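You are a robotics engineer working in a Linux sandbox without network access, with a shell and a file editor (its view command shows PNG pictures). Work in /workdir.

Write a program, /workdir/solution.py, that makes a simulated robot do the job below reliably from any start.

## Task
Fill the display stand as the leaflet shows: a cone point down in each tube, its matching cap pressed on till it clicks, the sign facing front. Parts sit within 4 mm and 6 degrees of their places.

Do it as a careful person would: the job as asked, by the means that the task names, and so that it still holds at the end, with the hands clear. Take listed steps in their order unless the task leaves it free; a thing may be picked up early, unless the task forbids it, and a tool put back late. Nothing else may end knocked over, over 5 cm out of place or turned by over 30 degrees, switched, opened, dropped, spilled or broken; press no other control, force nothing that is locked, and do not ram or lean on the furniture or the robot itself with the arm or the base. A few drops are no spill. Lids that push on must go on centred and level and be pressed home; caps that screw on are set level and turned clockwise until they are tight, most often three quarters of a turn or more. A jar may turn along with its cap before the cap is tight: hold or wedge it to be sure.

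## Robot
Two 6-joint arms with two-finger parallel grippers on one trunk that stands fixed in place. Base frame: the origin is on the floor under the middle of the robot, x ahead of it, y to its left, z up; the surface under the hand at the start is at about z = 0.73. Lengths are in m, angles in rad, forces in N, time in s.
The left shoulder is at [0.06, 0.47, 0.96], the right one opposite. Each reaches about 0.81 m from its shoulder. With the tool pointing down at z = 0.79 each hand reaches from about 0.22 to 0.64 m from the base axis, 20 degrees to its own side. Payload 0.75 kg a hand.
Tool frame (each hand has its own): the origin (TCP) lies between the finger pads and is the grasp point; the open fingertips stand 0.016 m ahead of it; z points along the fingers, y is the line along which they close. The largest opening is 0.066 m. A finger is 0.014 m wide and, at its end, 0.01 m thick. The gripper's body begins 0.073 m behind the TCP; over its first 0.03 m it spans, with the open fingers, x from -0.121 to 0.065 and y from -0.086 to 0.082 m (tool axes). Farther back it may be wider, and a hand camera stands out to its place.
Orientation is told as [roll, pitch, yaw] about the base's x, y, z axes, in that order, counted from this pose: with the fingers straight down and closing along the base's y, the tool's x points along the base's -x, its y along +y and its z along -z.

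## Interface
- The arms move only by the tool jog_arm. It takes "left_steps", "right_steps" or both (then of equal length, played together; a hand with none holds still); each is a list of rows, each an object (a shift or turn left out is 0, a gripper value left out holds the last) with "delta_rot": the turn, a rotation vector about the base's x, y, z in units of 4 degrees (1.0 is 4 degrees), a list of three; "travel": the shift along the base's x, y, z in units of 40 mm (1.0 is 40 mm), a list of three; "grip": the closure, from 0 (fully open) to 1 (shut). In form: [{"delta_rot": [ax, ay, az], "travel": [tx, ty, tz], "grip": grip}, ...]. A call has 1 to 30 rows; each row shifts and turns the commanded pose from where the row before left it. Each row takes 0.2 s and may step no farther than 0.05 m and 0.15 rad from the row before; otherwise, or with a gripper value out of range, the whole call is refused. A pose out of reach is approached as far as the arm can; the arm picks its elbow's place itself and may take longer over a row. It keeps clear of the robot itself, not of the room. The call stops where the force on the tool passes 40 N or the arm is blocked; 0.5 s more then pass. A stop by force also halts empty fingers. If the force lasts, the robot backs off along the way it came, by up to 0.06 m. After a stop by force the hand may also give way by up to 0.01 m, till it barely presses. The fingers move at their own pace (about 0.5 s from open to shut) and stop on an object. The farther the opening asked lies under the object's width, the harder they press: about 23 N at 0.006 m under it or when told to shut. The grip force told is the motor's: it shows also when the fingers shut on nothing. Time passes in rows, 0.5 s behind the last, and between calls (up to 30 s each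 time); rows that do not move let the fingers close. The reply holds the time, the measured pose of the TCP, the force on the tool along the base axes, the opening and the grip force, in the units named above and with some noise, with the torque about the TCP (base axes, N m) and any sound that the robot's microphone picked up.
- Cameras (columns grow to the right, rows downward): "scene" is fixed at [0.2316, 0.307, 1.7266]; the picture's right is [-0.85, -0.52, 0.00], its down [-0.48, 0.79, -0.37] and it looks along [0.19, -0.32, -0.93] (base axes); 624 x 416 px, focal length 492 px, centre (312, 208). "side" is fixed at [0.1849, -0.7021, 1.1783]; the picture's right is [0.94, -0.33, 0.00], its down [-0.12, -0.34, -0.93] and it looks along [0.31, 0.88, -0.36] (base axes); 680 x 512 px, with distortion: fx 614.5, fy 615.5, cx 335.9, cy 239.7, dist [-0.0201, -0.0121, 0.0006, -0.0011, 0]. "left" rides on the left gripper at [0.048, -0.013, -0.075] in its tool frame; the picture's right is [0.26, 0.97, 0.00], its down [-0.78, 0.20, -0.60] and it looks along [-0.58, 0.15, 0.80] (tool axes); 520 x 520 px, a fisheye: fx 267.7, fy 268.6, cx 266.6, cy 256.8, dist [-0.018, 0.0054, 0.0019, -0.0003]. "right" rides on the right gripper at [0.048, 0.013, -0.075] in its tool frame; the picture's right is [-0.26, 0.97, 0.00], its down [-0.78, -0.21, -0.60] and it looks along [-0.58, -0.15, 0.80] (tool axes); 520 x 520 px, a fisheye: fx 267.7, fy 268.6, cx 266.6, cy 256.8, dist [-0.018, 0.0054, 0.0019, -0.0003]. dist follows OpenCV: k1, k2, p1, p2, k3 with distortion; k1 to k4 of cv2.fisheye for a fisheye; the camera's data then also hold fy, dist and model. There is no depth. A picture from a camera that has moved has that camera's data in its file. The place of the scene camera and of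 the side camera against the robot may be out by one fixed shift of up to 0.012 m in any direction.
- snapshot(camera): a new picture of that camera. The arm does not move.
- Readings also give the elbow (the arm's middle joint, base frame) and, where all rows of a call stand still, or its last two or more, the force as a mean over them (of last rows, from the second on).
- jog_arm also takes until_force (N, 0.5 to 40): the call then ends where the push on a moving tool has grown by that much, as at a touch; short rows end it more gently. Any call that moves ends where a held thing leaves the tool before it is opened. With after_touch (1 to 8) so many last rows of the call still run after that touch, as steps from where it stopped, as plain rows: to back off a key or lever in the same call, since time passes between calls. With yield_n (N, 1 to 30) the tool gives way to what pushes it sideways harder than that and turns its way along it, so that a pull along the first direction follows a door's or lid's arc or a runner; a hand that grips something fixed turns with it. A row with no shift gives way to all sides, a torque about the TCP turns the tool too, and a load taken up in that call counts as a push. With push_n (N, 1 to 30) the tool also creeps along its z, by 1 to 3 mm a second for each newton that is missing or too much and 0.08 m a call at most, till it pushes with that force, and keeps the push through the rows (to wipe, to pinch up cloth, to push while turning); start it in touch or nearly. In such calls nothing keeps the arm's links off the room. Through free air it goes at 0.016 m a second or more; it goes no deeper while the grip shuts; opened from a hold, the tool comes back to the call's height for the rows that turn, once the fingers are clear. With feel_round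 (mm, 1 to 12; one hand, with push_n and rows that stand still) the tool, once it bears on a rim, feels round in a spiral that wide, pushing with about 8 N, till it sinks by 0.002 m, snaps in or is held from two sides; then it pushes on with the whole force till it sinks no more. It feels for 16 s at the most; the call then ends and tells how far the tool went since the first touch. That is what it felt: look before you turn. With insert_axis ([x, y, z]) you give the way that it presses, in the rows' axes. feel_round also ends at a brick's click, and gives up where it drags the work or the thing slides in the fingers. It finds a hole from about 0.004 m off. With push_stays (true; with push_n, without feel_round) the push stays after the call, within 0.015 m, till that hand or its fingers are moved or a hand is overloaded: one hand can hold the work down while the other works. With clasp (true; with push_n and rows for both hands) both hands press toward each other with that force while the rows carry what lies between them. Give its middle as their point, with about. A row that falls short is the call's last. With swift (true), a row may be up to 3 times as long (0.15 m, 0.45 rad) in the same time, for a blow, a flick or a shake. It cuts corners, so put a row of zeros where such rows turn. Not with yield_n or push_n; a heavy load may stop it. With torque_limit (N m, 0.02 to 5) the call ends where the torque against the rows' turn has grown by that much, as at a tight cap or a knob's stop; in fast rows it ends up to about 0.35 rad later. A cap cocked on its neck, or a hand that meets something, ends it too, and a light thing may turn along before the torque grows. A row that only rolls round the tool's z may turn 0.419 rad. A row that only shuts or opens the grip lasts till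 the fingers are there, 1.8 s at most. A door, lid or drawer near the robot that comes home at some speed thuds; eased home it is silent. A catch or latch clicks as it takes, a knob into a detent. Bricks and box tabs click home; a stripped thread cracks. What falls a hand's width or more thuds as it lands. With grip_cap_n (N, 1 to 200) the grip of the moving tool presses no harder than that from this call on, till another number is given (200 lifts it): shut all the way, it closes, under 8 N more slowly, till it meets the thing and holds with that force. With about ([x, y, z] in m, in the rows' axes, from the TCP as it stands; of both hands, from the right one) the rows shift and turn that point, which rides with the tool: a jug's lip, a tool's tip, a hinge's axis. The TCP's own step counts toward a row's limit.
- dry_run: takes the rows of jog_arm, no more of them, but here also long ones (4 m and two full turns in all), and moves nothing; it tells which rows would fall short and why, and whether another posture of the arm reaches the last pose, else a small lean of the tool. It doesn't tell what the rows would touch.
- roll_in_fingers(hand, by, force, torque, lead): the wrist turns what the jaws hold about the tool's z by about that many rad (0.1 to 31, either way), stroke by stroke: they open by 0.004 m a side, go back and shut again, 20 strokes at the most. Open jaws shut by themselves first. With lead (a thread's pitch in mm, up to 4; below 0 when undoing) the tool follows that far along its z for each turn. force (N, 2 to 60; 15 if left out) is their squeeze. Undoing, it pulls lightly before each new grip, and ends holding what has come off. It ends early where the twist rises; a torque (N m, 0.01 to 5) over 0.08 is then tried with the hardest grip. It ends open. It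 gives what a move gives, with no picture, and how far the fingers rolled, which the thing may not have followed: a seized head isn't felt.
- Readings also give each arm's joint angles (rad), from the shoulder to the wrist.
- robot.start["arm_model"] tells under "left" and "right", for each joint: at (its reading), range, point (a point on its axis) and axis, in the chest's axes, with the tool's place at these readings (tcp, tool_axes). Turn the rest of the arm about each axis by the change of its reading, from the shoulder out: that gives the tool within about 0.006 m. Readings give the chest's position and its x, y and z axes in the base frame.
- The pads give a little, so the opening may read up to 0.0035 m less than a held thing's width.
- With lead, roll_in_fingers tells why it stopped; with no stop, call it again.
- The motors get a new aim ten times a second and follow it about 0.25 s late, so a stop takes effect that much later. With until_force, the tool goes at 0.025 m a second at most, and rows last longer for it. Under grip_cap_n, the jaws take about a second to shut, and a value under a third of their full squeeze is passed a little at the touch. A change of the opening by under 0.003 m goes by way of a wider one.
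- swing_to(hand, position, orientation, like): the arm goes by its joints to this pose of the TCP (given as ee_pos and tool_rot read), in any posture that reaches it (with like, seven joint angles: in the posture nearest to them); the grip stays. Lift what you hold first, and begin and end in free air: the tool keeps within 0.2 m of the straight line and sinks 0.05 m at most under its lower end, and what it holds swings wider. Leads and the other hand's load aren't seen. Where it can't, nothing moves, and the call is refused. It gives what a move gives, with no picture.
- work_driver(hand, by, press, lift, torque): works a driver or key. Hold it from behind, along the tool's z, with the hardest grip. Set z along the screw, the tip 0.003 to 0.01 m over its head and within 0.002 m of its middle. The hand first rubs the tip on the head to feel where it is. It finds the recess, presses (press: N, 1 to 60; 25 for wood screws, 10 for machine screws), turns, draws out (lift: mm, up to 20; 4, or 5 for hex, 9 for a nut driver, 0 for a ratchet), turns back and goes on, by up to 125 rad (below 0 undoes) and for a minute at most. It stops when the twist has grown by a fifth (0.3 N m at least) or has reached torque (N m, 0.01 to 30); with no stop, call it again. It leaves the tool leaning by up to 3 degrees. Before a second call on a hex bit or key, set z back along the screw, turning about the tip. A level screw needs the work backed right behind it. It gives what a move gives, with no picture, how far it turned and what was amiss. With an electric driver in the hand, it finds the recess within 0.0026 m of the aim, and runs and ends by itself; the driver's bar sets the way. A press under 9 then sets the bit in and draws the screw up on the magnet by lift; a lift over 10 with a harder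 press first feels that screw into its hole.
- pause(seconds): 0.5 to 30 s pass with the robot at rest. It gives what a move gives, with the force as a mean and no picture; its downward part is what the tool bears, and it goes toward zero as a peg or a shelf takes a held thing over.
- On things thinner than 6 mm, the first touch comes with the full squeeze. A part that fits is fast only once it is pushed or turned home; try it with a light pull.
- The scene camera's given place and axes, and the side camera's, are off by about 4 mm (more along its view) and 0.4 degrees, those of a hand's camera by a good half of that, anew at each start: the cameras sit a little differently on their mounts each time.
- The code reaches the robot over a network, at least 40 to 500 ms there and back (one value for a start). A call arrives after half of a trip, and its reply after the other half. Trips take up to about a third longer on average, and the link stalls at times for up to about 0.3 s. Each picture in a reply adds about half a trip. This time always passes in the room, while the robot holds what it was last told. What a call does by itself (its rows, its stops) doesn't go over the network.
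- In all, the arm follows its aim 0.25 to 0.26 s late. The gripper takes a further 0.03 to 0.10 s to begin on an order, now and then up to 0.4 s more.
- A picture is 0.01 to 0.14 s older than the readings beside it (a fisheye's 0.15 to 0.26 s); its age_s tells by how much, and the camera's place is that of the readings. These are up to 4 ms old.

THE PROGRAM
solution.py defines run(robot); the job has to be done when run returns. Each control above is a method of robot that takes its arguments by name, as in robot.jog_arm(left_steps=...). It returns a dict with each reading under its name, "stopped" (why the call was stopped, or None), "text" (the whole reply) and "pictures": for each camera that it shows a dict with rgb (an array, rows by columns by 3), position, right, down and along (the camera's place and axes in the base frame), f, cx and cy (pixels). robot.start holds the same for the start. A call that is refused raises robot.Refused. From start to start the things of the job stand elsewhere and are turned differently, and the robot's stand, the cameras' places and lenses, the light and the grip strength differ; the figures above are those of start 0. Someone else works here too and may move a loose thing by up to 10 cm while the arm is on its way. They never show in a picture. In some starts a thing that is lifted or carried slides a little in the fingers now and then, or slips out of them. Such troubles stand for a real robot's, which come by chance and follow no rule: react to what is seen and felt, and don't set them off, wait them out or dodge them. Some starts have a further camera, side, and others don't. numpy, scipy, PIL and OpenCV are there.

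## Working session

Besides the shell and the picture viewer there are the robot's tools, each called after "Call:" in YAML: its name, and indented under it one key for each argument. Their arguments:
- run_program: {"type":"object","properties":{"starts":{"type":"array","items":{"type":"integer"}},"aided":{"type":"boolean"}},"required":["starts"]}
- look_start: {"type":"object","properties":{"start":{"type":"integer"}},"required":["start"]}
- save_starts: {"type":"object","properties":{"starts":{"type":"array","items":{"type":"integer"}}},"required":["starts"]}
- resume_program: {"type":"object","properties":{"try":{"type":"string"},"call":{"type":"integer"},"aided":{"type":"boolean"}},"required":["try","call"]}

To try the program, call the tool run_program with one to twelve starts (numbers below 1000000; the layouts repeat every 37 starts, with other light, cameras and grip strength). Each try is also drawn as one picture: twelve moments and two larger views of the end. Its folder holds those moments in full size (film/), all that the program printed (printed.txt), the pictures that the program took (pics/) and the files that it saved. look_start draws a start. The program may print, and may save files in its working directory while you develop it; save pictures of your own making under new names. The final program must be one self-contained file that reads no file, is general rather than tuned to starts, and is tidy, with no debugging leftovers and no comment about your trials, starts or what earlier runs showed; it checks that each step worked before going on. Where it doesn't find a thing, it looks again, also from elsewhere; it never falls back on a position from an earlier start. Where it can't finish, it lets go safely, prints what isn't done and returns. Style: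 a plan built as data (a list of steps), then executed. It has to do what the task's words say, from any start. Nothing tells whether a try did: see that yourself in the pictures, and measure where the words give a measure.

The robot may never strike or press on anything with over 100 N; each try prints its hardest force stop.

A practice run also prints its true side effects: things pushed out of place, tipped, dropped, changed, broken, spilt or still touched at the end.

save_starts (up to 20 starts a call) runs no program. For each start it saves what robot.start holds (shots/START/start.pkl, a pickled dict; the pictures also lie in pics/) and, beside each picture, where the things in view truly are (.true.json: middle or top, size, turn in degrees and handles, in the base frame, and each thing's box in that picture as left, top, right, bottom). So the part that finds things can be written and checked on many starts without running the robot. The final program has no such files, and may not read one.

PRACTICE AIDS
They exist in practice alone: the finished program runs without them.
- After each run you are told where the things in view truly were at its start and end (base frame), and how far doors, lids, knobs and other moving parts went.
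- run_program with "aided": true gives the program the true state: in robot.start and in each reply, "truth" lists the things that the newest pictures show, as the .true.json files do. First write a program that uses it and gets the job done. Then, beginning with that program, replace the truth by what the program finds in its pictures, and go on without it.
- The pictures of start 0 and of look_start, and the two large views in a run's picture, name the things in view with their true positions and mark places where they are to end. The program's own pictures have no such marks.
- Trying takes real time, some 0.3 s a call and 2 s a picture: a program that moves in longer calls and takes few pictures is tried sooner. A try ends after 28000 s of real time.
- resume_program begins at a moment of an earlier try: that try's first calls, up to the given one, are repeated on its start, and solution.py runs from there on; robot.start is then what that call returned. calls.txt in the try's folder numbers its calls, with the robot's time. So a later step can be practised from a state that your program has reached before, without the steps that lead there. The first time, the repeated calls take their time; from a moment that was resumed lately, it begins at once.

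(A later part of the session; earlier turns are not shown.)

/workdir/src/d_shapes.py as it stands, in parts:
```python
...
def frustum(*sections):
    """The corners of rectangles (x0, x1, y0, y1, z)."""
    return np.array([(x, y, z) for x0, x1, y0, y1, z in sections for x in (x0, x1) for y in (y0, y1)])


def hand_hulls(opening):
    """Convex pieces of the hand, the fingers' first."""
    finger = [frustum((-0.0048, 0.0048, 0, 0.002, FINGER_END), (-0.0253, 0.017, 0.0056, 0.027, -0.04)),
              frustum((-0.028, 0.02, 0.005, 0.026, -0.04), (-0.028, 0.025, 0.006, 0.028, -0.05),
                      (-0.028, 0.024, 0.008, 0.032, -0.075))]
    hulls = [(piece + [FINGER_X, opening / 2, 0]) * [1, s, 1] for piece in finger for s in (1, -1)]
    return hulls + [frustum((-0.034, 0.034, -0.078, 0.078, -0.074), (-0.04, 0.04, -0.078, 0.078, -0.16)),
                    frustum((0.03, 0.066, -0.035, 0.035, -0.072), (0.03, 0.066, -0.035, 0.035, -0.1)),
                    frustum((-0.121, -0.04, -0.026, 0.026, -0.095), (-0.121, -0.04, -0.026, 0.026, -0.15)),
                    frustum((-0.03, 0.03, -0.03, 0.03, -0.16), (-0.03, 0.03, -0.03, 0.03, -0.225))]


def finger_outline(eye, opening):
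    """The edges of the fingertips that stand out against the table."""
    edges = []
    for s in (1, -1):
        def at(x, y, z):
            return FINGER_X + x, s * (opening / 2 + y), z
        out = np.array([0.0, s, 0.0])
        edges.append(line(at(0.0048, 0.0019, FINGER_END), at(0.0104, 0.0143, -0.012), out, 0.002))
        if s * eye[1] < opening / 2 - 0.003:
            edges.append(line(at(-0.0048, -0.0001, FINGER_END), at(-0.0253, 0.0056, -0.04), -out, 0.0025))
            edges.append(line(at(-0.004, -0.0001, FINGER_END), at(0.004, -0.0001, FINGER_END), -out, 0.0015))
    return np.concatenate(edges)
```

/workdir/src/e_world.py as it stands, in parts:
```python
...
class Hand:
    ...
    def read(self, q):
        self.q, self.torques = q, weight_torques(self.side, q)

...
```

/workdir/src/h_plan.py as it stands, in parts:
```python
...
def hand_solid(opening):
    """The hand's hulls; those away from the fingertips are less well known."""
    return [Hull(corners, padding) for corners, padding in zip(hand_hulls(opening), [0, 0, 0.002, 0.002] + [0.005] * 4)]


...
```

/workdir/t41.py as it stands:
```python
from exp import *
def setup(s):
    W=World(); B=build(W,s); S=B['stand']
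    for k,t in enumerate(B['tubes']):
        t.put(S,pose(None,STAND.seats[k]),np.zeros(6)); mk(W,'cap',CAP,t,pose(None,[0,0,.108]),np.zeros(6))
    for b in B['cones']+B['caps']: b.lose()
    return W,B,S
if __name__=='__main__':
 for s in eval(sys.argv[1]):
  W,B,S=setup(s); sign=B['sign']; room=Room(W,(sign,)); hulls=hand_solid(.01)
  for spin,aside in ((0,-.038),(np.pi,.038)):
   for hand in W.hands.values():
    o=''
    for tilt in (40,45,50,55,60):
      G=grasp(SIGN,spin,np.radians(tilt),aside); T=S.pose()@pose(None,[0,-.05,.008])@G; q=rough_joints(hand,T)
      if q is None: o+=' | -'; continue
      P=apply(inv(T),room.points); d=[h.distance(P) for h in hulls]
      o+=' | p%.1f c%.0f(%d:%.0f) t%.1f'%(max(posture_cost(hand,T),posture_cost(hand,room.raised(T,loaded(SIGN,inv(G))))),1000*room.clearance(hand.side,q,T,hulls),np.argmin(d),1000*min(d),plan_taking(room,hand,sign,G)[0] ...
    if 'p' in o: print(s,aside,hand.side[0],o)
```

```bash
cd /workdir && cat src/j_job.py; cat t40.py t42.py t34.py
```

```text
from h_plan import *  # DEV

# --------------------------------------------------------------- the job

PARK = {side: pose(TOOL_DOWN, [0.25, -0.47 * SIDE[side], 1.03]) for side in SIDE}
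LOOKOUTS = [("left", (0.42, 0.15)), ("right", (0.45, -0.15)), ("left", (0.3, 0.3)), ("left", (0.26, 0.1)),
            ("left", (0.58, 0.25)), ("right", (0.3, -0.25)), ("right", (0.6, -0.1)), ("right", (0.3, 0.0))]
HOLE_DEPTH = 0.0278
CONE_IN_TUBE, CAP_ON_TUBE = 0.004, 0.108
SEATED = np.array([0.0004, 0.0004, 0.0005, 0.012, 0.012, 0])
NUDGED = np.array([0.0007, 0.0007, 0, 0, 0, 0.008])
SHOVED = np.array([0.005, 0.005, 0, 0, 0, 0.05])


@dataclass
class Carry:
    """A held part and the place, in another body's axes, that it is on its way to."""
    arm: Arm
    part: Body
    base: Body
    place: np.ndarray

    def aim(self, up=0.0):
        """The tool pose that has the part this high over its place."""
        return shifted(self.base.pose() @ self.place, up * UP) @ inv(self.part.local_pose())

    def height(self):
        return self.part.foot[2] - (self.base.pose() @ self.place)[2, 3]


class Job:
    def __init__(self, robot):
        self.robot, self.world = robot, World()
        world = self.world
        self.arms = {side: Arm(robot, world, side) for side in SIDE}
        self.cameras = {name: world.allot([0.008] * 3 + [0.005] * 3)
                        for name in ("scene", "side") if name in robot.start["pictures"]}
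        self.stand, self.leaflet = Body(world, "stand", STAND), Body(world, "leaflet", LEAFLET)
        self.cone_rack, self.tube_rack = Body(world, "cone rack", CONE_RACK), Body(world, "tube rack", TUBE_RACK)
        self.holder = Body(world, "sign holder", SIGN_HOLDER)
        self.blocks = [self.stand, self.cone_rack, self.tube_rack, self.holder]
        self.parts = [Body(world, colour + " cap", CAP, colour) for colour in COLOURS * 2]
        for rack, name, shape in ((self.tube_rack, "tube", TUBE), (self.cone_rack, "cone", CONE), (self.holder, "sign", SIGN)):
            for seat in rack.shape.seats:
                self.parts.append(Body(world, name, shape))
                self.parts[-1].put(rack, pose(None, seat), SEATED)
        self.colours = None
        self.placed = {}

    # ---- getting about

    def hulls(self, arm):
        part = self.held(arm)
        return loaded(part.shape, part.local_pose()) if part else hand_solid(round(arm.hand.opening, 3))

    def held(self, arm):
        return next((part for part in self.parts if part.parent is arm.hand), None)

    def rise(self, arm):
        T = arm.hand.pose()
        high = Room(self.world).raised(T, self.hulls(arm))
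        if high[2, 3] > T[2, 3] + 0.003:
            arm.move(high)

    def travel(self, arm, goal, opening=None):
        """Rise, and cross over everything to a tool pose; the other arm makes way first."""
        other = self.other(arm)
        if goal is not PARK[arm.side] and extent(gap(PARK[other.side], other.hand.pose())) > 0.06:
            self.park(other)
        self.rise(arm)
        arm.follow(plan_route(Room(self.world), arm, goal, self.hulls(arm)), opening=opening)

    def other(self, arm):
        return next(other for other in self.arms.values() if other is not arm)

    def park(self, arm):
        self.travel(arm, PARK[arm.side])

    # ---- looking

    def check(self, view, body, least, samples=20, **how):
        """Narrow a body's place by a view. False where it isn't there, None where too little of it is in view."""
        sighting = self.world.sight(view, body)
        trace("sight", name=body.name, sighting=sighting, slot=body.slot)  # DEV
        if len(sighting.hits) < samples:
            return None
        if sighting.share < least or sighting.surprise > 5:
            return False
        self.world.accept(sighting)
        return True

    def observe(self, arm, focus=None):
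        """Take a picture with a hand's camera and correct it by the blocks nearby; the focus has to be in its place."""
        view = arm.look()
        eye = view.camera()[:3, 3]
        for block in sorted(self.blocks, key=lambda b: b is not focus):
            if not block.known or (block is not focus and np.linalg.norm(block.foot - eye) > 0.3):
                continue
            if self.check(view, block, 0.7, samples=40) is False and block is focus:
                self.world.loosen(block, SHOVED)
                if not self.check(view, block, 0.7):
                    self.refind(view, block)
        return view

    def refind(self, view, body):
        """Seek a body near the place that it has gone from."""
        was = body.pose()
        body.lose()
        find(view, body, around(was[:3, 3], 0.13), yaw_of(was))
        raise Trouble(f"the {body.name} is not where it was")

    def view_of(self, arm, point, far, turn=0.0, tilt=0.0, focus=None):
        T = plan_view(Room(self.world), arm.hand, point, far, turn, tilt)
        if T is None:
            return None
        self.travel(arm, T, opening=None if self.held(arm) else FULL_OPENING)
        return self.observe(arm, focus)

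    def views(self):
        """Pictures of the table: from the fixed cameras with the arms parked, then from the hands' lookouts."""
        for arm in self.arms.values():
            self.park(arm)
        for name, slot in self.cameras.items():
            view = View(self.world, Picture(self.robot.snapshot(camera=name)["pictures"][name]), slot)
            trace("room", view=view)  # DEV
            for block in self.blocks:
                if block.known:
                    self.check(view, block, 0.7)
            yield view
        for side, spot in LOOKOUTS:
            view = self.view_of(self.arms[side], np.r_[spot, TABLE], 0.28)
            if view:
                yield view

    def survey(self):
        """Find everything on the table and read the leaflet's plan of the stand."""
        needed = self.blocks[:3] + [self.leaflet, self.holder]
        for view in self.views():
            for body in needed + [part for part in self.parts if part.shape is CAP]:
                if not body.known:
                    find(view, body)
            if self.leaflet.known and not self.colours:
                spots = LEAFLET.dots[:, None] + 0.003 * ALL_WAYS
                colours = [colour_at(view, apply(self.leaflet.pose(), P)) for P in spots]
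                self.colours = colours if all(colours.count(colour) == 2 for colour in COLOURS) else None
            if self.colours and all(body.known for body in needed):
                return
        raise Trouble("not found: " + (", ".join(body.name for body in needed if not body.known) or "the leaflet's plan"))

    def calibrate(self, side):
        """Learn how far an arm's readings are out, from views of the stand."""
        arm, seen = self.arms[side], 0
        for far, turn, tilt in ((0.2, 0, 0.1), (0.15, 0.5, 0.3), (0.13, -0.4, 0.5), (0.2, 0.3, 0.0), (0.16, -0.2, 0.2)):
            view = self.view_of(arm, self.stand.top, far, turn, tilt, focus=self.stand)
            if view and seen == 0:
                self.world.accept(self.world.sight_fingers(view))
            seen += view is not None
            if seen == 3:
                return
        raise Trouble(f"the {side} hand can't get a view of the stand")

    def sort_cones(self):
        """Tell the colours of the cones in their rack."""
        cones = [part for part in self.parts if part.shape is CONE]
        for far, turn, tilt in ((0.15, 0, 0.3), (0.15, 0.6, 0.4), (0.15, -0.6, 0.4)):
            view = self.view_of(self.arms["right"], self.cone_rack.top + 0.04 * UP, far, turn, tilt, focus=self.cone_rack)
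            for cone in cones if view else ():
                P = apply(cone.pose(), np.outer(np.linspace(0.06, 0.1, 9), UP))
                cone.colour = colour_at(view, P[~self.world.hidden(view.camera()[:3, 3], P, but=(cone,))]) or cone.colour
            if all(sum(cone.colour == colour for cone in cones) == 2 for colour in COLOURS):
                return
        raise Trouble("the cones' colours can't be told")

    # ---- taking and carrying

    def fetch(self, shape, colour, targets, but=()):
        """Take the loose part of this kind that is the easiest to bring to a target. Returns the arm and the part."""
        loose = [p for p in self.parts if p.shape is shape and p.colour == colour and p not in self.placed.values()]
        for arm in self.arms.values():
            if self.held(arm) in loose:
                return arm, self.held(arm)
        best = np.inf, None, None, None
        for part in loose:
            if part.known:
                cost, hand, G = plan_rod_grasp(self.world.hands.values(), part, targets, but, best[0])
                best = (cost, hand, G, part) if hand else best
        cost, hand, G, part = best
        if part is None:
            raise Trouble("no part is within reach")
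        trace("note", text=f"fetch {part.name} {hand.side} cost {cost:.2f} tilt {np.degrees(np.arccos(-G[2, 2])):.0f}")  # DEV
        self.take(self.arms[hand.side], part, G)
        return self.arms[hand.side], part

    def take(self, arm, part, G):
        """Pick a part up by the grasp G, after looking at it from above."""
        grip, rack = GRIPS[part.shape], part.parent
        self.travel(arm, Room(self.world).raised(part.pose() @ G, hand_solid(grip.opening)), opening=grip.opening)
        self.spot(arm, part)
        if arm.hand.pose()[2, 3] > (part.pose() @ G)[2, 3] + 0.06:
            arm.move(shifted(part.pose() @ G, 0.03 * UP))
            self.spot(arm, part)
        T = part.pose() @ G
        arm.move(shifted(T, 0.022 * UP), T, step=[FAST, SLOW])
        arm.settle(T, 0.0015)
        arm.jaws(0, grip.force)
        self.attach(arm, part, G)
        if rack:
            self.world.loosen(rack, NUDGED)
        self.feel(arm, part)
        T = arm.hand.pose()
        arm.move(shifted(T, 0.03 * UP), Room(self.world).raised(T, self.hulls(arm)), step=[SLOW, FAST])
        self.feel(arm, part)

    def spot(self, arm, part):
        """Make sure of the place of a part that is to be taken."""
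        view = self.observe(arm, part.parent)
        if part.parent is None and not self.check(view, part, 0.7):
            self.refind(view, part)
        if part.shape is CONE:
            self.check(view, part, 0.55)

    def attach(self, arm, part, G):
        """Note that the jaws have shut on a part: they centre it and set it square to them."""
        local = inv(G)
        pinch = apply(inv(arm.hand.pose()) @ part.pose() @ G, PINCH)
        local = shifted(local, (pinch - PINCH) * [1, 0, 1])
        if part.shape is not SIGN:
            local = spun(local, np.arctan2(-G[0, 1], G[1, 1]))
        part.put(arm.hand, local, [0.001, 0.0004, 0.001, 0.008, 0.015, 0])

    def feel(self, arm, part):
        """The jaws' opening must be the part's width."""
        if not -0.004 < arm.hand.opening - GRIPS[part.shape].width < 0.002:
            part.lose()
            raise Trouble(f"the {part.name} is not in the hand")

    def bring(self, arm, part, base, places, mouth, but=()):
        """Carry a held part to just over the mouth of one of some (cost, place) pairs on a base."""
        room = Room(self.world, but)
        targets = [(extra, base.pose() @ place) for extra, place in places]
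        _, index, spin = plan_placing(room, arm.hand, part.shape, part.local_pose(), targets)
        if index is None:
            raise Trouble(f"the {part.name} can't be brought to its place")
        carry = Carry(arm, part, base, spun(places[index][1], spin))
        self.travel(arm, room.raised(carry.aim(), self.hulls(arm)))
        self.line_up(carry)
        arm.move(carry.aim(mouth + 0.008))
        self.line_up(carry)
        arm.move(carry.aim(mouth + 0.003), step=CREEP)
        arm.settle(carry.aim(mouth + 0.003), 0.0009)
        return carry

    def line_up(self, carry):
        """Measure the held part and what it goes into."""
        self.feel(carry.arm, carry.part)
        view = self.observe(carry.arm, self.stand)
        self.check(view, carry.part, 0.5, samples=15, through=[p for p in self.parts if p.shape is TUBE])
        if carry.base is not self.stand:
            self.check(view, carry.base, 0.6, through=[p for p in self.parts if p.parent is carry.base])

    def let_go(self, carry, place):
        """Open the jaws, draw back and look at the part in its place."""
        arm, part = carry.arm, carry.part
        arm.jaws(GRIPS[part.shape].opening)
        part.put(carry.base, place, SEATED)
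        self.world.loosen(self.stand, NUDGED)
        arm.move(shifted(arm.hand.pose(), 0.035 * UP), step=SLOW)
        view = self.observe(arm, self.stand)
        self.check(view, part, 0.5, through=[carry.base] if part.shape is CONE else [])
        return view

    # ---- the steps

    def set_tube(self, seat):
        place = pose(None, STAND.seats[seat])
        arm, tube = self.fetch(TUBE, None, [(0, self.stand.pose() @ place)])
        carry = self.bring(arm, tube, self.stand, [(0, place)], HOLE_DEPTH)
        arm.move(carry.aim(HOLE_DEPTH - 0.011), step=CREEP, touching=True)
        trace("note", text=f"tube in: height {carry.height() * 1000:.1f}")  # DEV
        if carry.height() > HOLE_DEPTH - 0.005:
            raise Trouble("the tube catches on the rim of its hole")
        arm.move(carry.aim(0.0), step=SLOW, touching=True)
        trace("note", text=f"tube down: height {carry.height() * 1000:.1f}")  # DEV
        self.let_go(carry, place)
        self.placed[TUBE, seat] = tube

    def set_cone(self, seat):
        tube = self.placed[TUBE, seat]
        places = [(20 * more, pose(None, (0.036 + more) * UP)) for more in (0, 0.012, 0.024, 0.036)]
        arm, cone = self.fetch(CONE, self.colours[seat], [(extra, tube.pose() @ place) for extra, place in places])
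        carry = self.bring(arm, cone, tube, places, TUBE.height - 0.036)
        arm.move(carry.aim(), step=2 * SLOW, touching=True)
        trace("note", text=f"cone down: height {carry.height() * 1000:.1f}")  # DEV
        self.let_go(carry, pose(None, CONE_IN_TUBE * UP))
        self.placed[CONE, seat] = cone

    def set_cap(self, seat):
        tube, place = self.placed[TUBE, seat], pose(None, CAP_ON_TUBE * UP)
        but = (tube, self.placed[CONE, seat])
        arm, cap = self.fetch(CAP, self.colours[seat], [(0, tube.pose() @ place)], but)
        carry = self.bring(arm, cap, tube, [(0, place)], TUBE.height - CAP_ON_TUBE, but)
        arm.move(carry.aim(0.002), step=CREEP, touching=True)
        force, clicked = 0, False
        while force < 25 and not clicked:
            arm.press(carry.aim(), tube.top, force + np.array([1.5, 3.5, 5]))
            force, clicked = force + 5, "snap" in str(arm.reply.get("heard"))
            trace("note", text=f"press {force}: {(gap(carry.aim(), arm.hand.pose()) * 1000).round(1)} {arm.reply.get('heard')}")  # DEV
        arm.press(arm.hand.pose(), tube.top, [force / 2, 0, -2])
        if not clicked:
            raise Trouble("the cap has not clicked")
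        self.let_go(carry, place)
        self.placed[CAP, seat] = cap

    def seat_order(self, side):
        """The lower tier before the upper, each from the far end, so that the hand passes over the least."""
        far = np.linalg.norm(apply(self.stand.pose(), STAND.seats) - SHOULDER[side], axis=1)
        return sorted(range(len(far)), key=lambda seat: (STAND.seats[seat, 2], -far[seat]))

    def finish(self):
        for arm in self.arms.values():
            self.park(arm)

    def recover(self):
        for arm in self.arms.values():
            if not self.held(arm):
                arm.jaws(max(arm.hand.opening, 0.03))
            self.rise(arm)


@dataclass
class Step:
    label: str
    action: object
    args: tuple = ()


def opening_steps(job):
    return [Step("find the things and read the leaflet", job.survey)] + [
        Step(f"learn the {side} arm's errors", job.calibrate, (side,)) for side in ("right", "left")]


def filling_steps(job):
    return ([Step(f"stand a tube in hole {seat + 1}", job.set_tube, (seat,)) for seat in job.seat_order("left")]
            + [Step("tell the cones' colours", job.sort_cones)]
            + [Step(f"put a {job.colours[seat]} cone in tube {seat + 1}", job.set_cone, (seat,)) for seat in job.seat_order("right")]
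            + [Step(f"press a {job.colours[seat]} cap on tube {seat + 1}", job.set_cap, (seat,)) for seat in job.seat_order("left")]
            + [Step("take the hands clear", job.finish)])


def execute(job, steps):
    for step in steps:
        trace("note", text="== " + step.label)  # DEV
        for _ in range(3):
            try:
                step.action(*step.args)
                break
            except Trouble as trouble:
                print(f"{step.label}: {trouble}")
                trace("note", text=f"TROUBLE {trouble}")  # DEV
                job.recover()
        else:
            return False
    return True


def run(robot):
    job = Job(robot)
    if execute(job, opening_steps(job)) and execute(job, filling_steps(job)):
        print("done")
from exp import *
import builtins; builtins.trace=lambda *a,**k:None
def desc(route): return ' > '.join('%s tilt%d x%d s%d'%(h.side[0],round(np.degrees(np.arctan2(-G[0,2]*G[1,1]*-1,-G[2,2]))),round(1000*apply(G,PINCH)[0]),G[1,1]) for h,G in route) if route else 'X'
def sim(s):
    W=World(); B=build(W,s); S=B['stand']; t0=time.time()
    for k,t in enumerate(B['tubes']):
        t.put(S,pose(None,STAND.seats[k]),np.zeros(6)); mk(W,'cap',CAP,t,pose(None,[0,0,.108]),np.zeros(6))
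    for b in B['cones']+B['caps']: b.lose()
    sign=B['sign']; room=Room(W,(sign,)); tg=[(0,S.pose()@pose(None,[0,-.05,.008]))]
    c,r=plan_carry(room,sign,tg); o='%2d %4d direct %.1f %s'%(s,np.degrees(yaw_of(S.pose())),c,desc(r))
    if c>3:
        c,r=plan_relay(room,sign,tg); o+=' | relay %.1f %s'%(c,desc(r))
    return o+' %.0fs'%(time.time()-t0)
if __name__=='__main__':
    from multiprocessing import Pool
    for o in Pool(2).imap(sim,eval(sys.argv[1])): print(o)
from t41 import *
W,B,S=setup(29); sign=B['sign']
for n in ('tube rack','cone rack','holder'): B[n].lose()
room=Room(W,(sign,)); hulls=hand_solid(.009)
for lower in (0,-.004):
 for aside in (0,-.02,-.038):
  print('lower',lower,'aside',aside)
  for lean in (0,4,8,12,16):
    o=''
    for tilt in (-20,-10,0,10,20,30,35,40,45,50,55):
      T=S.pose()@pose(rot([np.radians(lean),0,0]),[0,-.05,.012])@pose(None,[0,0,-.003])@grasp(SIGN,0,np.radians(tilt),aside,lower)
      P=apply(inv(T),room.points); d=[h.distance(P) for h in hulls]; o+=' %3.0f(%d)'%(1000*min(d),np.argmin(d))
    print('  %2d'%lean,o)
from exp import *
import builtins; builtins.trace=lambda *a,**k:None
def sim(s):
    W=World(); B=build(W,s); S=B['stand']; H=list(W.hands.values()); o='%2d'%s; t0=time.time()
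    def order(side): return sorted(range(6),key=lambda k:(k>=3,-np.linalg.norm(apply(S.pose(),STAND.seats[k])-SHOULDER[side])))
    def do(part,targets,but=()):
        c,h,G=plan_rod_grasp(H,part,targets,but)
        if h is None: return ' X'
        return ' %s%d/%.1f'%(h.side[0],round(np.degrees(np.arccos(-G[2,2]))),c)
    T={}
    for k,tube in zip(order('left'),sorted(B['tubes'],key=lambda b:np.linalg.norm(b.foot-SHOULDER['left']))):
        o+=do(tube,[(0,S.pose()@pose(None,STAND.seats[k]))]); tube.put(S,pose(None,STAND.seats[k]),np.zeros(6)); T[k]=tube
    o+=' |'; cones={0:B['cones'][0:2],1:B['cones'][2:4],2:B['cones'][4:6]}
    left={c:sorted(v,key=lambda b:np.linalg.norm(b.foot-SHOULDER['right'])) for c,v in zip(sorted(range(3),key=lambda c:-cones[c][0].foot[0]),[cones[c] for c in (0,1,2)])}
    far=sorted(range(3),key=lambda c:-cones[c][0].foot[0]); bycol={0:cones[far[0]],2:cones[far[1]],1:cones[far[2]]}
    for k in order('right'):
        cone=min(bycol[k%3],key=lambda b:np.linalg.norm(b.foot-SHOULDER['right'])); bycol[k%3].remove(cone)
        o+=do(cone,[(20*u,T[k].pose()@pose(None,[0,0,.036+u])) for u in (0,.012,.024,.036)]); cone.lose()
    o+=' |'
    for n,k in enumerate(order('left')):
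        cap=B['caps'][n%len(B['caps'])]
        o+=do(cap,[(0,T[k].pose()@pose(None,[0,0,.108]))],(T[k],)); mk(W,'cap',CAP,T[k],pose(None,[0,0,.108]),np.zeros(6))
    return o+' %.0fs'%(time.time()-t0)
if __name__=='__main__':
    from multiprocessing import Pool
    for o in Pool(2).imap(sim,eval(sys.argv[1])): print(o.replace('/0.','/.'))
```

```bash
cd /workdir && python - <<'E'
import re
s=open('src/d_shapes.py').read()
a=s.index("    return hulls + [frustum((-0.034")
b=s.index("def finger_outline")
s=s[:a]+'''    boxes = [(-0.023, 0.026, -0.085, 0.085, -0.074, -0.107), (-0.042, 0.024, -0.02, 0.02, -0.08, -0.15),
             (0.026, 0.065, -0.026, 0.026, -0.076, -0.1), (-0.121, -0.04, -0.024, 0.024, -0.096, -0.148),
             (-0.035, 0.035, -0.035, 0.035, -0.145, -0.225)]
    return hulls + [frustum((*box[:4], box[4]), (*box[:4], box[5])) for box in boxes]


'''+s[b:]
open('src/d_shapes.py','w').write(s)
s=open('src/h_plan.py').read()
s=s.replace("[0, 0, 0.002, 0.002] + [0.005] * 4","[0, 0, 0.002, 0.002] + [0.004] * 5")
open('src/h_plan.py','w').write(s)
E
cat t41.py | head -20; cat exp.py; python t42.py
```

```text
from exp import *
def setup(s):
    W=World(); B=build(W,s); S=B['stand']
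    for k,t in enumerate(B['tubes']):
        t.put(S,pose(None,STAND.seats[k]),np.zeros(6)); mk(W,'cap',CAP,t,pose(None,[0,0,.108]),np.zeros(6))
    for b in B['cones']+B['caps']: b.lose()
    return W,B,S
if __name__=='__main__':
 for s in eval(sys.argv[1]):
  W,B,S=setup(s); sign=B['sign']; room=Room(W,(sign,)); hulls=hand_solid(.01)
  for spin,aside in ((0,-.038),(np.pi,.038)):
   for hand in W.hands.values():
    o=''
    for tilt in (40,45,50,55,60):
      G=grasp(SIGN,spin,np.radians(tilt),aside); T=S.pose()@pose(None,[0,-.05,.008])@G; q=rough_joints(hand,T)
      if q is None: o+=' | -'; continue
      P=apply(inv(T),room.points); d=[h.distance(P) for h in hulls]
      o+=' | p%.1f c%.0f(%d:%.0f) t%.1f'%(max(posture_cost(hand,T),posture_cost(hand,room.raised(T,loaded(SIGN,inv(G))))),1000*room.clearance(hand.side,q,T,hulls),np.argmin(d),1000*min(d),plan_taking(room,hand,sign,G)[0])
    if 'p' in o: print(s,aside,hand.side[0],o)
import sys; sys.path.insert(0,'/workdir'); sys.path.insert(0,'/workdir/src')
from dev import *
import tracer
from h_plan import *
from truth import truth
def layout(robot):
    T=robot.start['truth']; T=T['things'] if isinstance(T,dict) else T
    c=[t for t in T if 'sign' in t['name']][0]['centre']
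    return min(range(37),key=lambda s:np.linalg.norm(np.array([t for t in truth(s) if 'sign' in t['name']][0]['centre'])-c))
def mk(W,name,shape,parent,local,doubt,colour=None):
    b=Body(W,name,shape,colour); b.put(parent,local,doubt); return b
FREE=np.array([.01,.01,0,0,0,.05])
def build(W,s):
    T=truth(s); B={}
    for name,key,shape in (('stand','stand',STAND),('tube rack','tube',TUBE_RACK),('cone rack','cone',CONE_RACK),('holder','sign',SIGN_HOLDER)):
        t=[t for t in T if key in t['name']]; B[name]=mk(W,name,shape,None,flat_pose(*np.mean([u['centre'][:2] for u in t],0),np.radians(t[0]['yaw']),TABLE),FREE*.3)
    B['tubes']=[mk(W,'tube',TUBE,B['tube rack'],pose(None,p),[.0004,.0004,1e-5,.006,.006,1e-5]) for p in TUBE_RACK.seats]
    B['cones']=[mk(W,'cone',CONE,B['cone rack'],pose(None,p),[.0004,.0004,1e-5,.01,.01,1e-5]) for p in CONE_RACK.seats]
    B['sign']=mk(W,'sign',SIGN,B['holder'],pose(None,SIGN_HOLDER.seats[0]),[.001,.0004,1e-5,.01,1e-5,.005])
    B['caps']=[mk(W,'cap',CAP,None,flat_pose(*t['centre'][:2],0,TABLE),[.003,.003,1e-5,1e-5,1e-5,1e-5],t['name']) for t in T if 'cap' in t['name']]
    return B
lower 0 aside 0
   0  -17(4) -13(4) -15(4) -14(4) -16(4) -20(4) -19(4) -19(4) -16(4) -12(4)  -8(2)
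   4  -16(4) -10(4)  -6(4)  -6(4) -14(4) -20(4) -20(4) -19(4) -16(4) -10(4)  -8(4)
   8  -14(4)  -7(4)  -3(4)  -6(4) -12(4) -19(4) -20(4) -20(4) -15(4) -12(4)  -6(4)
  12  -11(4)  -5(4)  -0(4)  -3(4) -10(4) -16(4) -17(4) -17(4) -17(4) -10(4)  -8(4)
  16   -8(4)  -1(4)   4(4)   0(4)  -8(4) -13(4) -14(4) -14(4) -13(4) -12(4)  -6(4)
lower 0 aside -0.02
   0  -14(4) -15(4) -13(4) -15(4) -16(4) -15(4) -12(4)  -9(2)  -6(2)  -5(2)  -3(2)
   4  -11(4) -10(4)  -6(4)  -9(4) -13(4) -13(4) -12(4)  -6(4)  -2(4)   1(2)   1(2)
   8   -8(4)  -7(4)  -3(4)  -8(4) -10(4) -10(4)  -9(4)  -7(4)  -1(4)   4(4)   7(0)
  12   -5(4)  -3(4)  -0(4)  -4(4)  -7(4)  -7(4)  -6(4)  -4(4)  -2(4)   4(4)   8(0)
  16   -4(4)   1(4)   4(4)  -0(4)  -3(4)  -3(4)  -2(4)  -1(4)   1(4)   4(4)  10(0)
lower 0 aside -0.038
   0  -18(4) -13(4) -15(4) -15(4) -13(4)  -7(2)  -4(2)  -3(2)   1(2)   3(2)   4(0)
   4  -16(4) -10(4)  -6(4)  -8(4)  -7(4)  -4(4)  -0(2)   2(2)   4(2)   6(0)   5(0)
   8  -14(4)  -8(4)  -3(4)  -4(4)  -4(4)  -1(4)   2(4)   7(2)   8(0)   7(0)   7(0)
  12  -11(4)  -6(4)  -0(4)  -1(4)  -0(4)   2(4)   4(4)   9(4)  10(0)   9(0)   9(0)
  16   -7(4)  -2(4)   4(4)   3(4)   4(4)   6(4)   8(4)  10(4)  12(0)  11(0)  10(0)
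lower -0.004 aside 0
   0  -15(4) -13(4) -15(4) -14(4) -14(4) -20(4) -20(4) -19(4) -15(4) -10(4)  -8(2)
   4  -13(4)  -6(4)  -6(4)  -6(4) -10(4) -18(4) -20(4) -20(4) -15(4) -12(4)  -6(4)
   8  -10(4)  -5(4)   1(4)  -3(4)  -9(4) -15(4) -17(4) -17(4) -16(4) -10(4)  -8(4)
  12   -7(4)  -1(4)   4(4)   0(4)  -7(4) -13(4) -14(4) -14(4) -14(4) -12(4)  -6(4)
  16   -5(4)   3(4)   8(4)   4(4)  -4(4) -10(4) -11(4) -11(4) -11(4) -10(4)  -8(4)
lower -0.004 aside -0.02
   0  -13(4) -15(4) -13(4) -15(4) -15(4) -13(4) -11(4)  -8(2)  -6(2)  -5(2)  -4(2)
   4   -7(4)  -6(4)  -6(4)  -6(4)  -9(4)  -9(4)  -8(4)  -7(4)  -2(2)  -0(2)   2(2)
   8   -5(4)  -3(4)   1(4)  -4(4)  -6(4)  -7(4)  -6(4)  -4(4)  -2(4)   5(4)   7(2)
  12   -4(4)   1(4)   4(4)  -0(4)  -3(4)  -3(4)  -3(4)  -1(4)   0(4)   4(4)  10(4)
  16   -3(4)   5(4)   8(4)   4(4)   1(4)   0(4)   1(4)   2(4)   4(4)   6(4)  10(4)
lower -0.004 aside -0.038
   0  -15(4) -13(4) -15(4) -15(4) -12(4)  -7(2)  -4(2)  -2(2)  -1(2)   3(2)   5(0)
   4  -12(4)  -7(4)  -6(4)  -6(4)  -6(4)  -1(2)   0(2)   1(2)   4(2)   6(2)   9(0)
   8  -10(4)  -5(4)   1(4)  -1(4)  -0(4)   2(4)   5(4)   7(2)   9(2)   9(2)  10(0)
  12   -7(4)  -2(4)   4(4)   3(4)   3(4)   6(4)   8(4)  10(4)  13(0)  13(0)  12(0)
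  16   -3(4)   2(4)   8(4)   7(4)   7(4)   9(4)  11(4)  13(4)  15(0)  14(0)  14(0)
```

```bash
cd /workdir && sed -i 's/tg=\[(0,S.pose()@pose(None,\[0,-.05,.008\]))\]/tg=[(c,S.pose()@pose(rot([np.radians(l),0,0]),[0,-.05,z])) for c,l,z in ((0,0,.008),(.3,4,.009),(1,8,.010),(2,12,.011))]/' t40.py && sed -i "s/c,r=plan_carry(room,sign,tg); o='%2d %4d direct %.1f %s'%(s,np.degrees(yaw_of(S.pose())),c,desc(r))/c,r=plan_carry(room,sign,tg); o='%2d %4d direct %.1f %s L%s'%(s,np.degrees(yaw_of(S.pose())),c,desc(r),plan_placing(room,r[-1][0],SIGN,r[-1][1],tg)[1] if r else '')/; s/o+=' | relay %.1f %s'%(c,desc(r))/o+=' | relay %.1f %s L%s'%(c,desc(r),plan_placing(room,r[-1][0],SIGN,r[-1][1],tg)[1] if r else '')/" t40.py && time python t40.py "range(37)"
```

```text
 0 -172 direct inf X L | relay inf X L 9s
 1  172 direct inf X L | relay 4.8 r tilt-10 x0 s-1 > l tilt45 x38 s-1 L2 7s
 2  -89 direct 2.7 r tilt45 x38 s-1 L2 3s
 3  -57 direct 2.7 r tilt45 x38 s-1 L2 3s
 4  -71 direct 4.5 r tilt40 x38 s-1 L2 | relay 8.3 r tilt-5 x0 s1 > l tilt50 x-38 s1 L0 8s
 5 -171 direct inf X L | relay 4.7 r tilt-10 x-38 s-1 > l tilt45 x38 s-1 L2 7s
 6  -87 direct 3.4 r tilt40 x38 s-1 L2 | relay 4.6 r tilt25 x38 s-1 > l tilt50 x-38 s1 L2 7s
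 7  -80 direct 3.9 r tilt45 x38 s-1 L2 | relay 7.5 r tilt-10 x0 s1 > l tilt45 x-38 s1 L1 8s
 8  -20 direct 2.9 r tilt45 x-38 s1 L2 4s
 9 -122 direct 4.2 l tilt35 x-38 s1 L3 | relay 4.9 r tilt25 x38 s-1 > l tilt50 x-38 s1 L2 8s
10   -3 direct 2.7 r tilt45 x-38 s1 L2 3s
11  -89 direct 4.2 r tilt45 x38 s-1 L2 | relay 5.5 r tilt25 x38 s-1 > l tilt50 x-38 s1 L1 6s
12  -84 direct 2.6 r tilt45 x38 s-1 L2 2s
13 -178 direct inf X L | relay inf X L 7s
14   50 direct inf X L | relay 6.2 r tilt0 x-38 s-1 > l tilt55 x38 s-1 > r tilt40 x-38 s1 L2 7s
15  163 direct inf X L | relay 5.4 r tilt25 x-38 s1 > l tilt50 x38 s-1 L1 5s
16  -29 direct 3.3 r tilt45 x38 s-1 L2 | relay 6.3 r tilt10 x38 s-1 > l tilt65 x-38 s0 > r tilt45 x38 s-1 L2 12s
17   13 direct 2.9 r tilt45 x-38 s1 L2 3s
18  -10 direct inf X L | relay 8.6 r tilt15 x0 s1 > l tilt70 x-38 s1 > r tilt45 x38 s-1 L2 11s
19   23 direct inf X L | relay 7.1 r tilt0 x0 s-1 > l tilt55 x38 s-1 > r tilt45 x-38 s1 L2 8s
20   42 direct inf X L | relay 7.7 r tilt10 x0 s-1 > l tilt65 x38 s0 > r tilt35 x-38 s1 L3 5s
21   89 direct inf X L | relay 5.1 r tilt0 x0 s-1 > l tilt55 x38 s-1 L0 4s
22  102 direct 2.7 r tilt45 x-38 s1 L2 2s
23  -87 direct inf X L | relay 4.4 r tilt-10 x0 s1 > l tilt45 x-38 s1 L2 5s
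24 -115 direct inf X L | relay 4.2 r tilt25 x38 s-1 > l tilt50 x-38 s1 L2 5s
25  -94 direct 3.9 r tilt50 x38 s-1 L1 | relay 4.9 r tilt25 x38 s-1 > l tilt50 x-38 s1 L2 10s
26 -119 direct 5.2 r tilt30 x38 s-1 L3 | relay 4.5 r tilt-10 x38 s1 > l tilt45 x-38 s1 L2 7s
27 -136 direct 2.4 r tilt45 x38 s-1 L2 2s
28 -123 direct 4.4 r tilt35 x38 s-1 L3 | relay 4.2 r tilt25 x38 s-1 > l tilt50 x-38 s1 L2 8s
29  -95 direct 6.0 r tilt35 x38 s-1 L3 | relay 5.3 r tilt0 x38 s1 > l tilt55 x-38 s1 L2 7s
30 -119 direct 5.3 r tilt30 x38 s-1 L3 | relay 4.0 r tilt25 x38 s-1 > l tilt50 x-38 s1 L2 7s
31   69 direct 3.1 r tilt40 x-38 s1 L2 | relay 6.0 r tilt0 x-38 s-1 > l tilt55 x38 s-1 > r tilt45 x-38 s1 L2 6s
32   92 direct 2.9 r tilt50 x-38 s1 L1 2s
33  -69 direct 2.9 r tilt45 x38 s-1 L2 3s
34 -119 direct 5.0 r tilt40 x38 s-1 L3 | relay 4.3 r tilt-10 x-38 s-1 > l tilt45 x38 s-1 L2 7s
35   -4 direct 3.3 r tilt40 x-38 s1 L2 | relay 3.9 r tilt25 x38 s-1 > l tilt50 x-38 s1 L2 8s
36   35 direct inf X L | relay 7.7 r tilt10 x0 s-1 > l tilt65 x38 s0 > r tilt35 x-38 s1 L3 6s
real	1m53.806s
user	3m38.983s
sys	0m0.895s
```

```bash
cd /workdir && cat show.py dump.py && grep -n "look" runs/015*/log.txt | head -30; cat solution.py | head -70
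```

```text
import sys
from exp import *
import tracer
def show(run,ns,box=(0,0,520,520),scale=1,cols=3,over=None,gam=.8):
    Lg=[e for e in tracer.read(glob.glob(f'runs/{run}')[0]) if e['kind'] in('look','room')]; ims=[]
    for n in ns:
        W,V=tracer.view(Lg[n]); pts=np.zeros((0,2))
        if over:
            C=V.camera()
            for b in W.bodies:
                if b.name in over:
                    T=b.pose(); o=b.shape.outline(apply(inv(T),C[:3,3])); pts=np.r_[pts,V.picture.project(C,apply(T,o[:,0]))]
        im=draw(V.picture,pts=pts,scale=scale,box=box,gam=gam); cv2.putText(im,str(n),(5,20),0,.7,(0,255,255),2); ims.append(im)
    mont(ims,'v/m.png',cols)
if __name__=='__main__':
    a=sys.argv; show(a[1],eval(a[2]),**eval('dict(%s)'%(a[3] if len(a)>3 else '')))
import sys
from exp import *
L=tracer.read('runs/'+sys.argv[1]); a,b=float(sys.argv[2]),float(sys.argv[3])
for e in L:
    if e['kind']=='jog' and a<=e['t']<=b:
        r=e['reply']; h=e['side']; extra=[l for l in r['text'].split('\n') if not l.startswith(('left','right','t:','chest'))]
        print(e['t'],h[0],len(e['rows']),e['options'],'T',e['T'][:3,3].round(4),'cmd',e['command'][:3,3].round(3),'q',e['q'].round(2),r[h+'_force'],r[h+'_grip_width'],r['stopped'] or '',*extra)
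3:  look 0 room
36:  look 1 right
39:  look 2 right
43:  look 3 right
48:  look 4 left
51:  look 5 left
54:  look 6 left
59:  look 7 right
62:  look 8 right
65:  look 9 right
70:  look 10 left
72:  look 11 left
77:  look 12 left
79:  look 13 left
84:  look 14 left
86:  look 15 left
91:  look 16 left
93:  look 17 left
import os; os.environ['OMP_NUM_THREADS']=os.environ['OPENBLAS_NUM_THREADS']='1'
import sys; sys.path.insert(0,'/workdir/src')
import tracer,cv2; cv2.setNumThreads(1)
from j_job import *
def run(robot):
    job=Job(robot); job.survey(); job.calibrate('right'); job.calibrate('left')
    L,R=job.arms['left'],job.arms['right']
    job.park(L)
    # the sign from both sides
    sign=job.parts[-1]
    for turn,tilt in ((0,.3),(2.4,.0),(-2.4,0)):
        try: job.view_of(R,sign.top+(.05*unit(sign.top-SHOULDER['right'])*[1,1,0] if turn else 0),.14,turn,tilt,focus=job.holder)
        except Trouble as t: print(t)
    job.park(R)
    # the right hand from several sides
    for yaw,roll in ((0,0),(np.pi/2,0),(np.pi/4,0),(0,.9)):
        T=pose(rot([roll,0,0])@tool_axes(yaw,0),[.36,-.1,.93])
        job.travel(R,T,opening=.009)
        for head,tilt,z in ((-np.pi/2,.95,.0),(-np.pi/2,1.3,-.07)):
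            A=tool_axes(head,tilt); P=pose(A,np.array([.36,.045,.97+z]))
            try:
                L.follow(L.arched_path(P,0.)); L.look()
            except Trouble as t: print(yaw,t)
```

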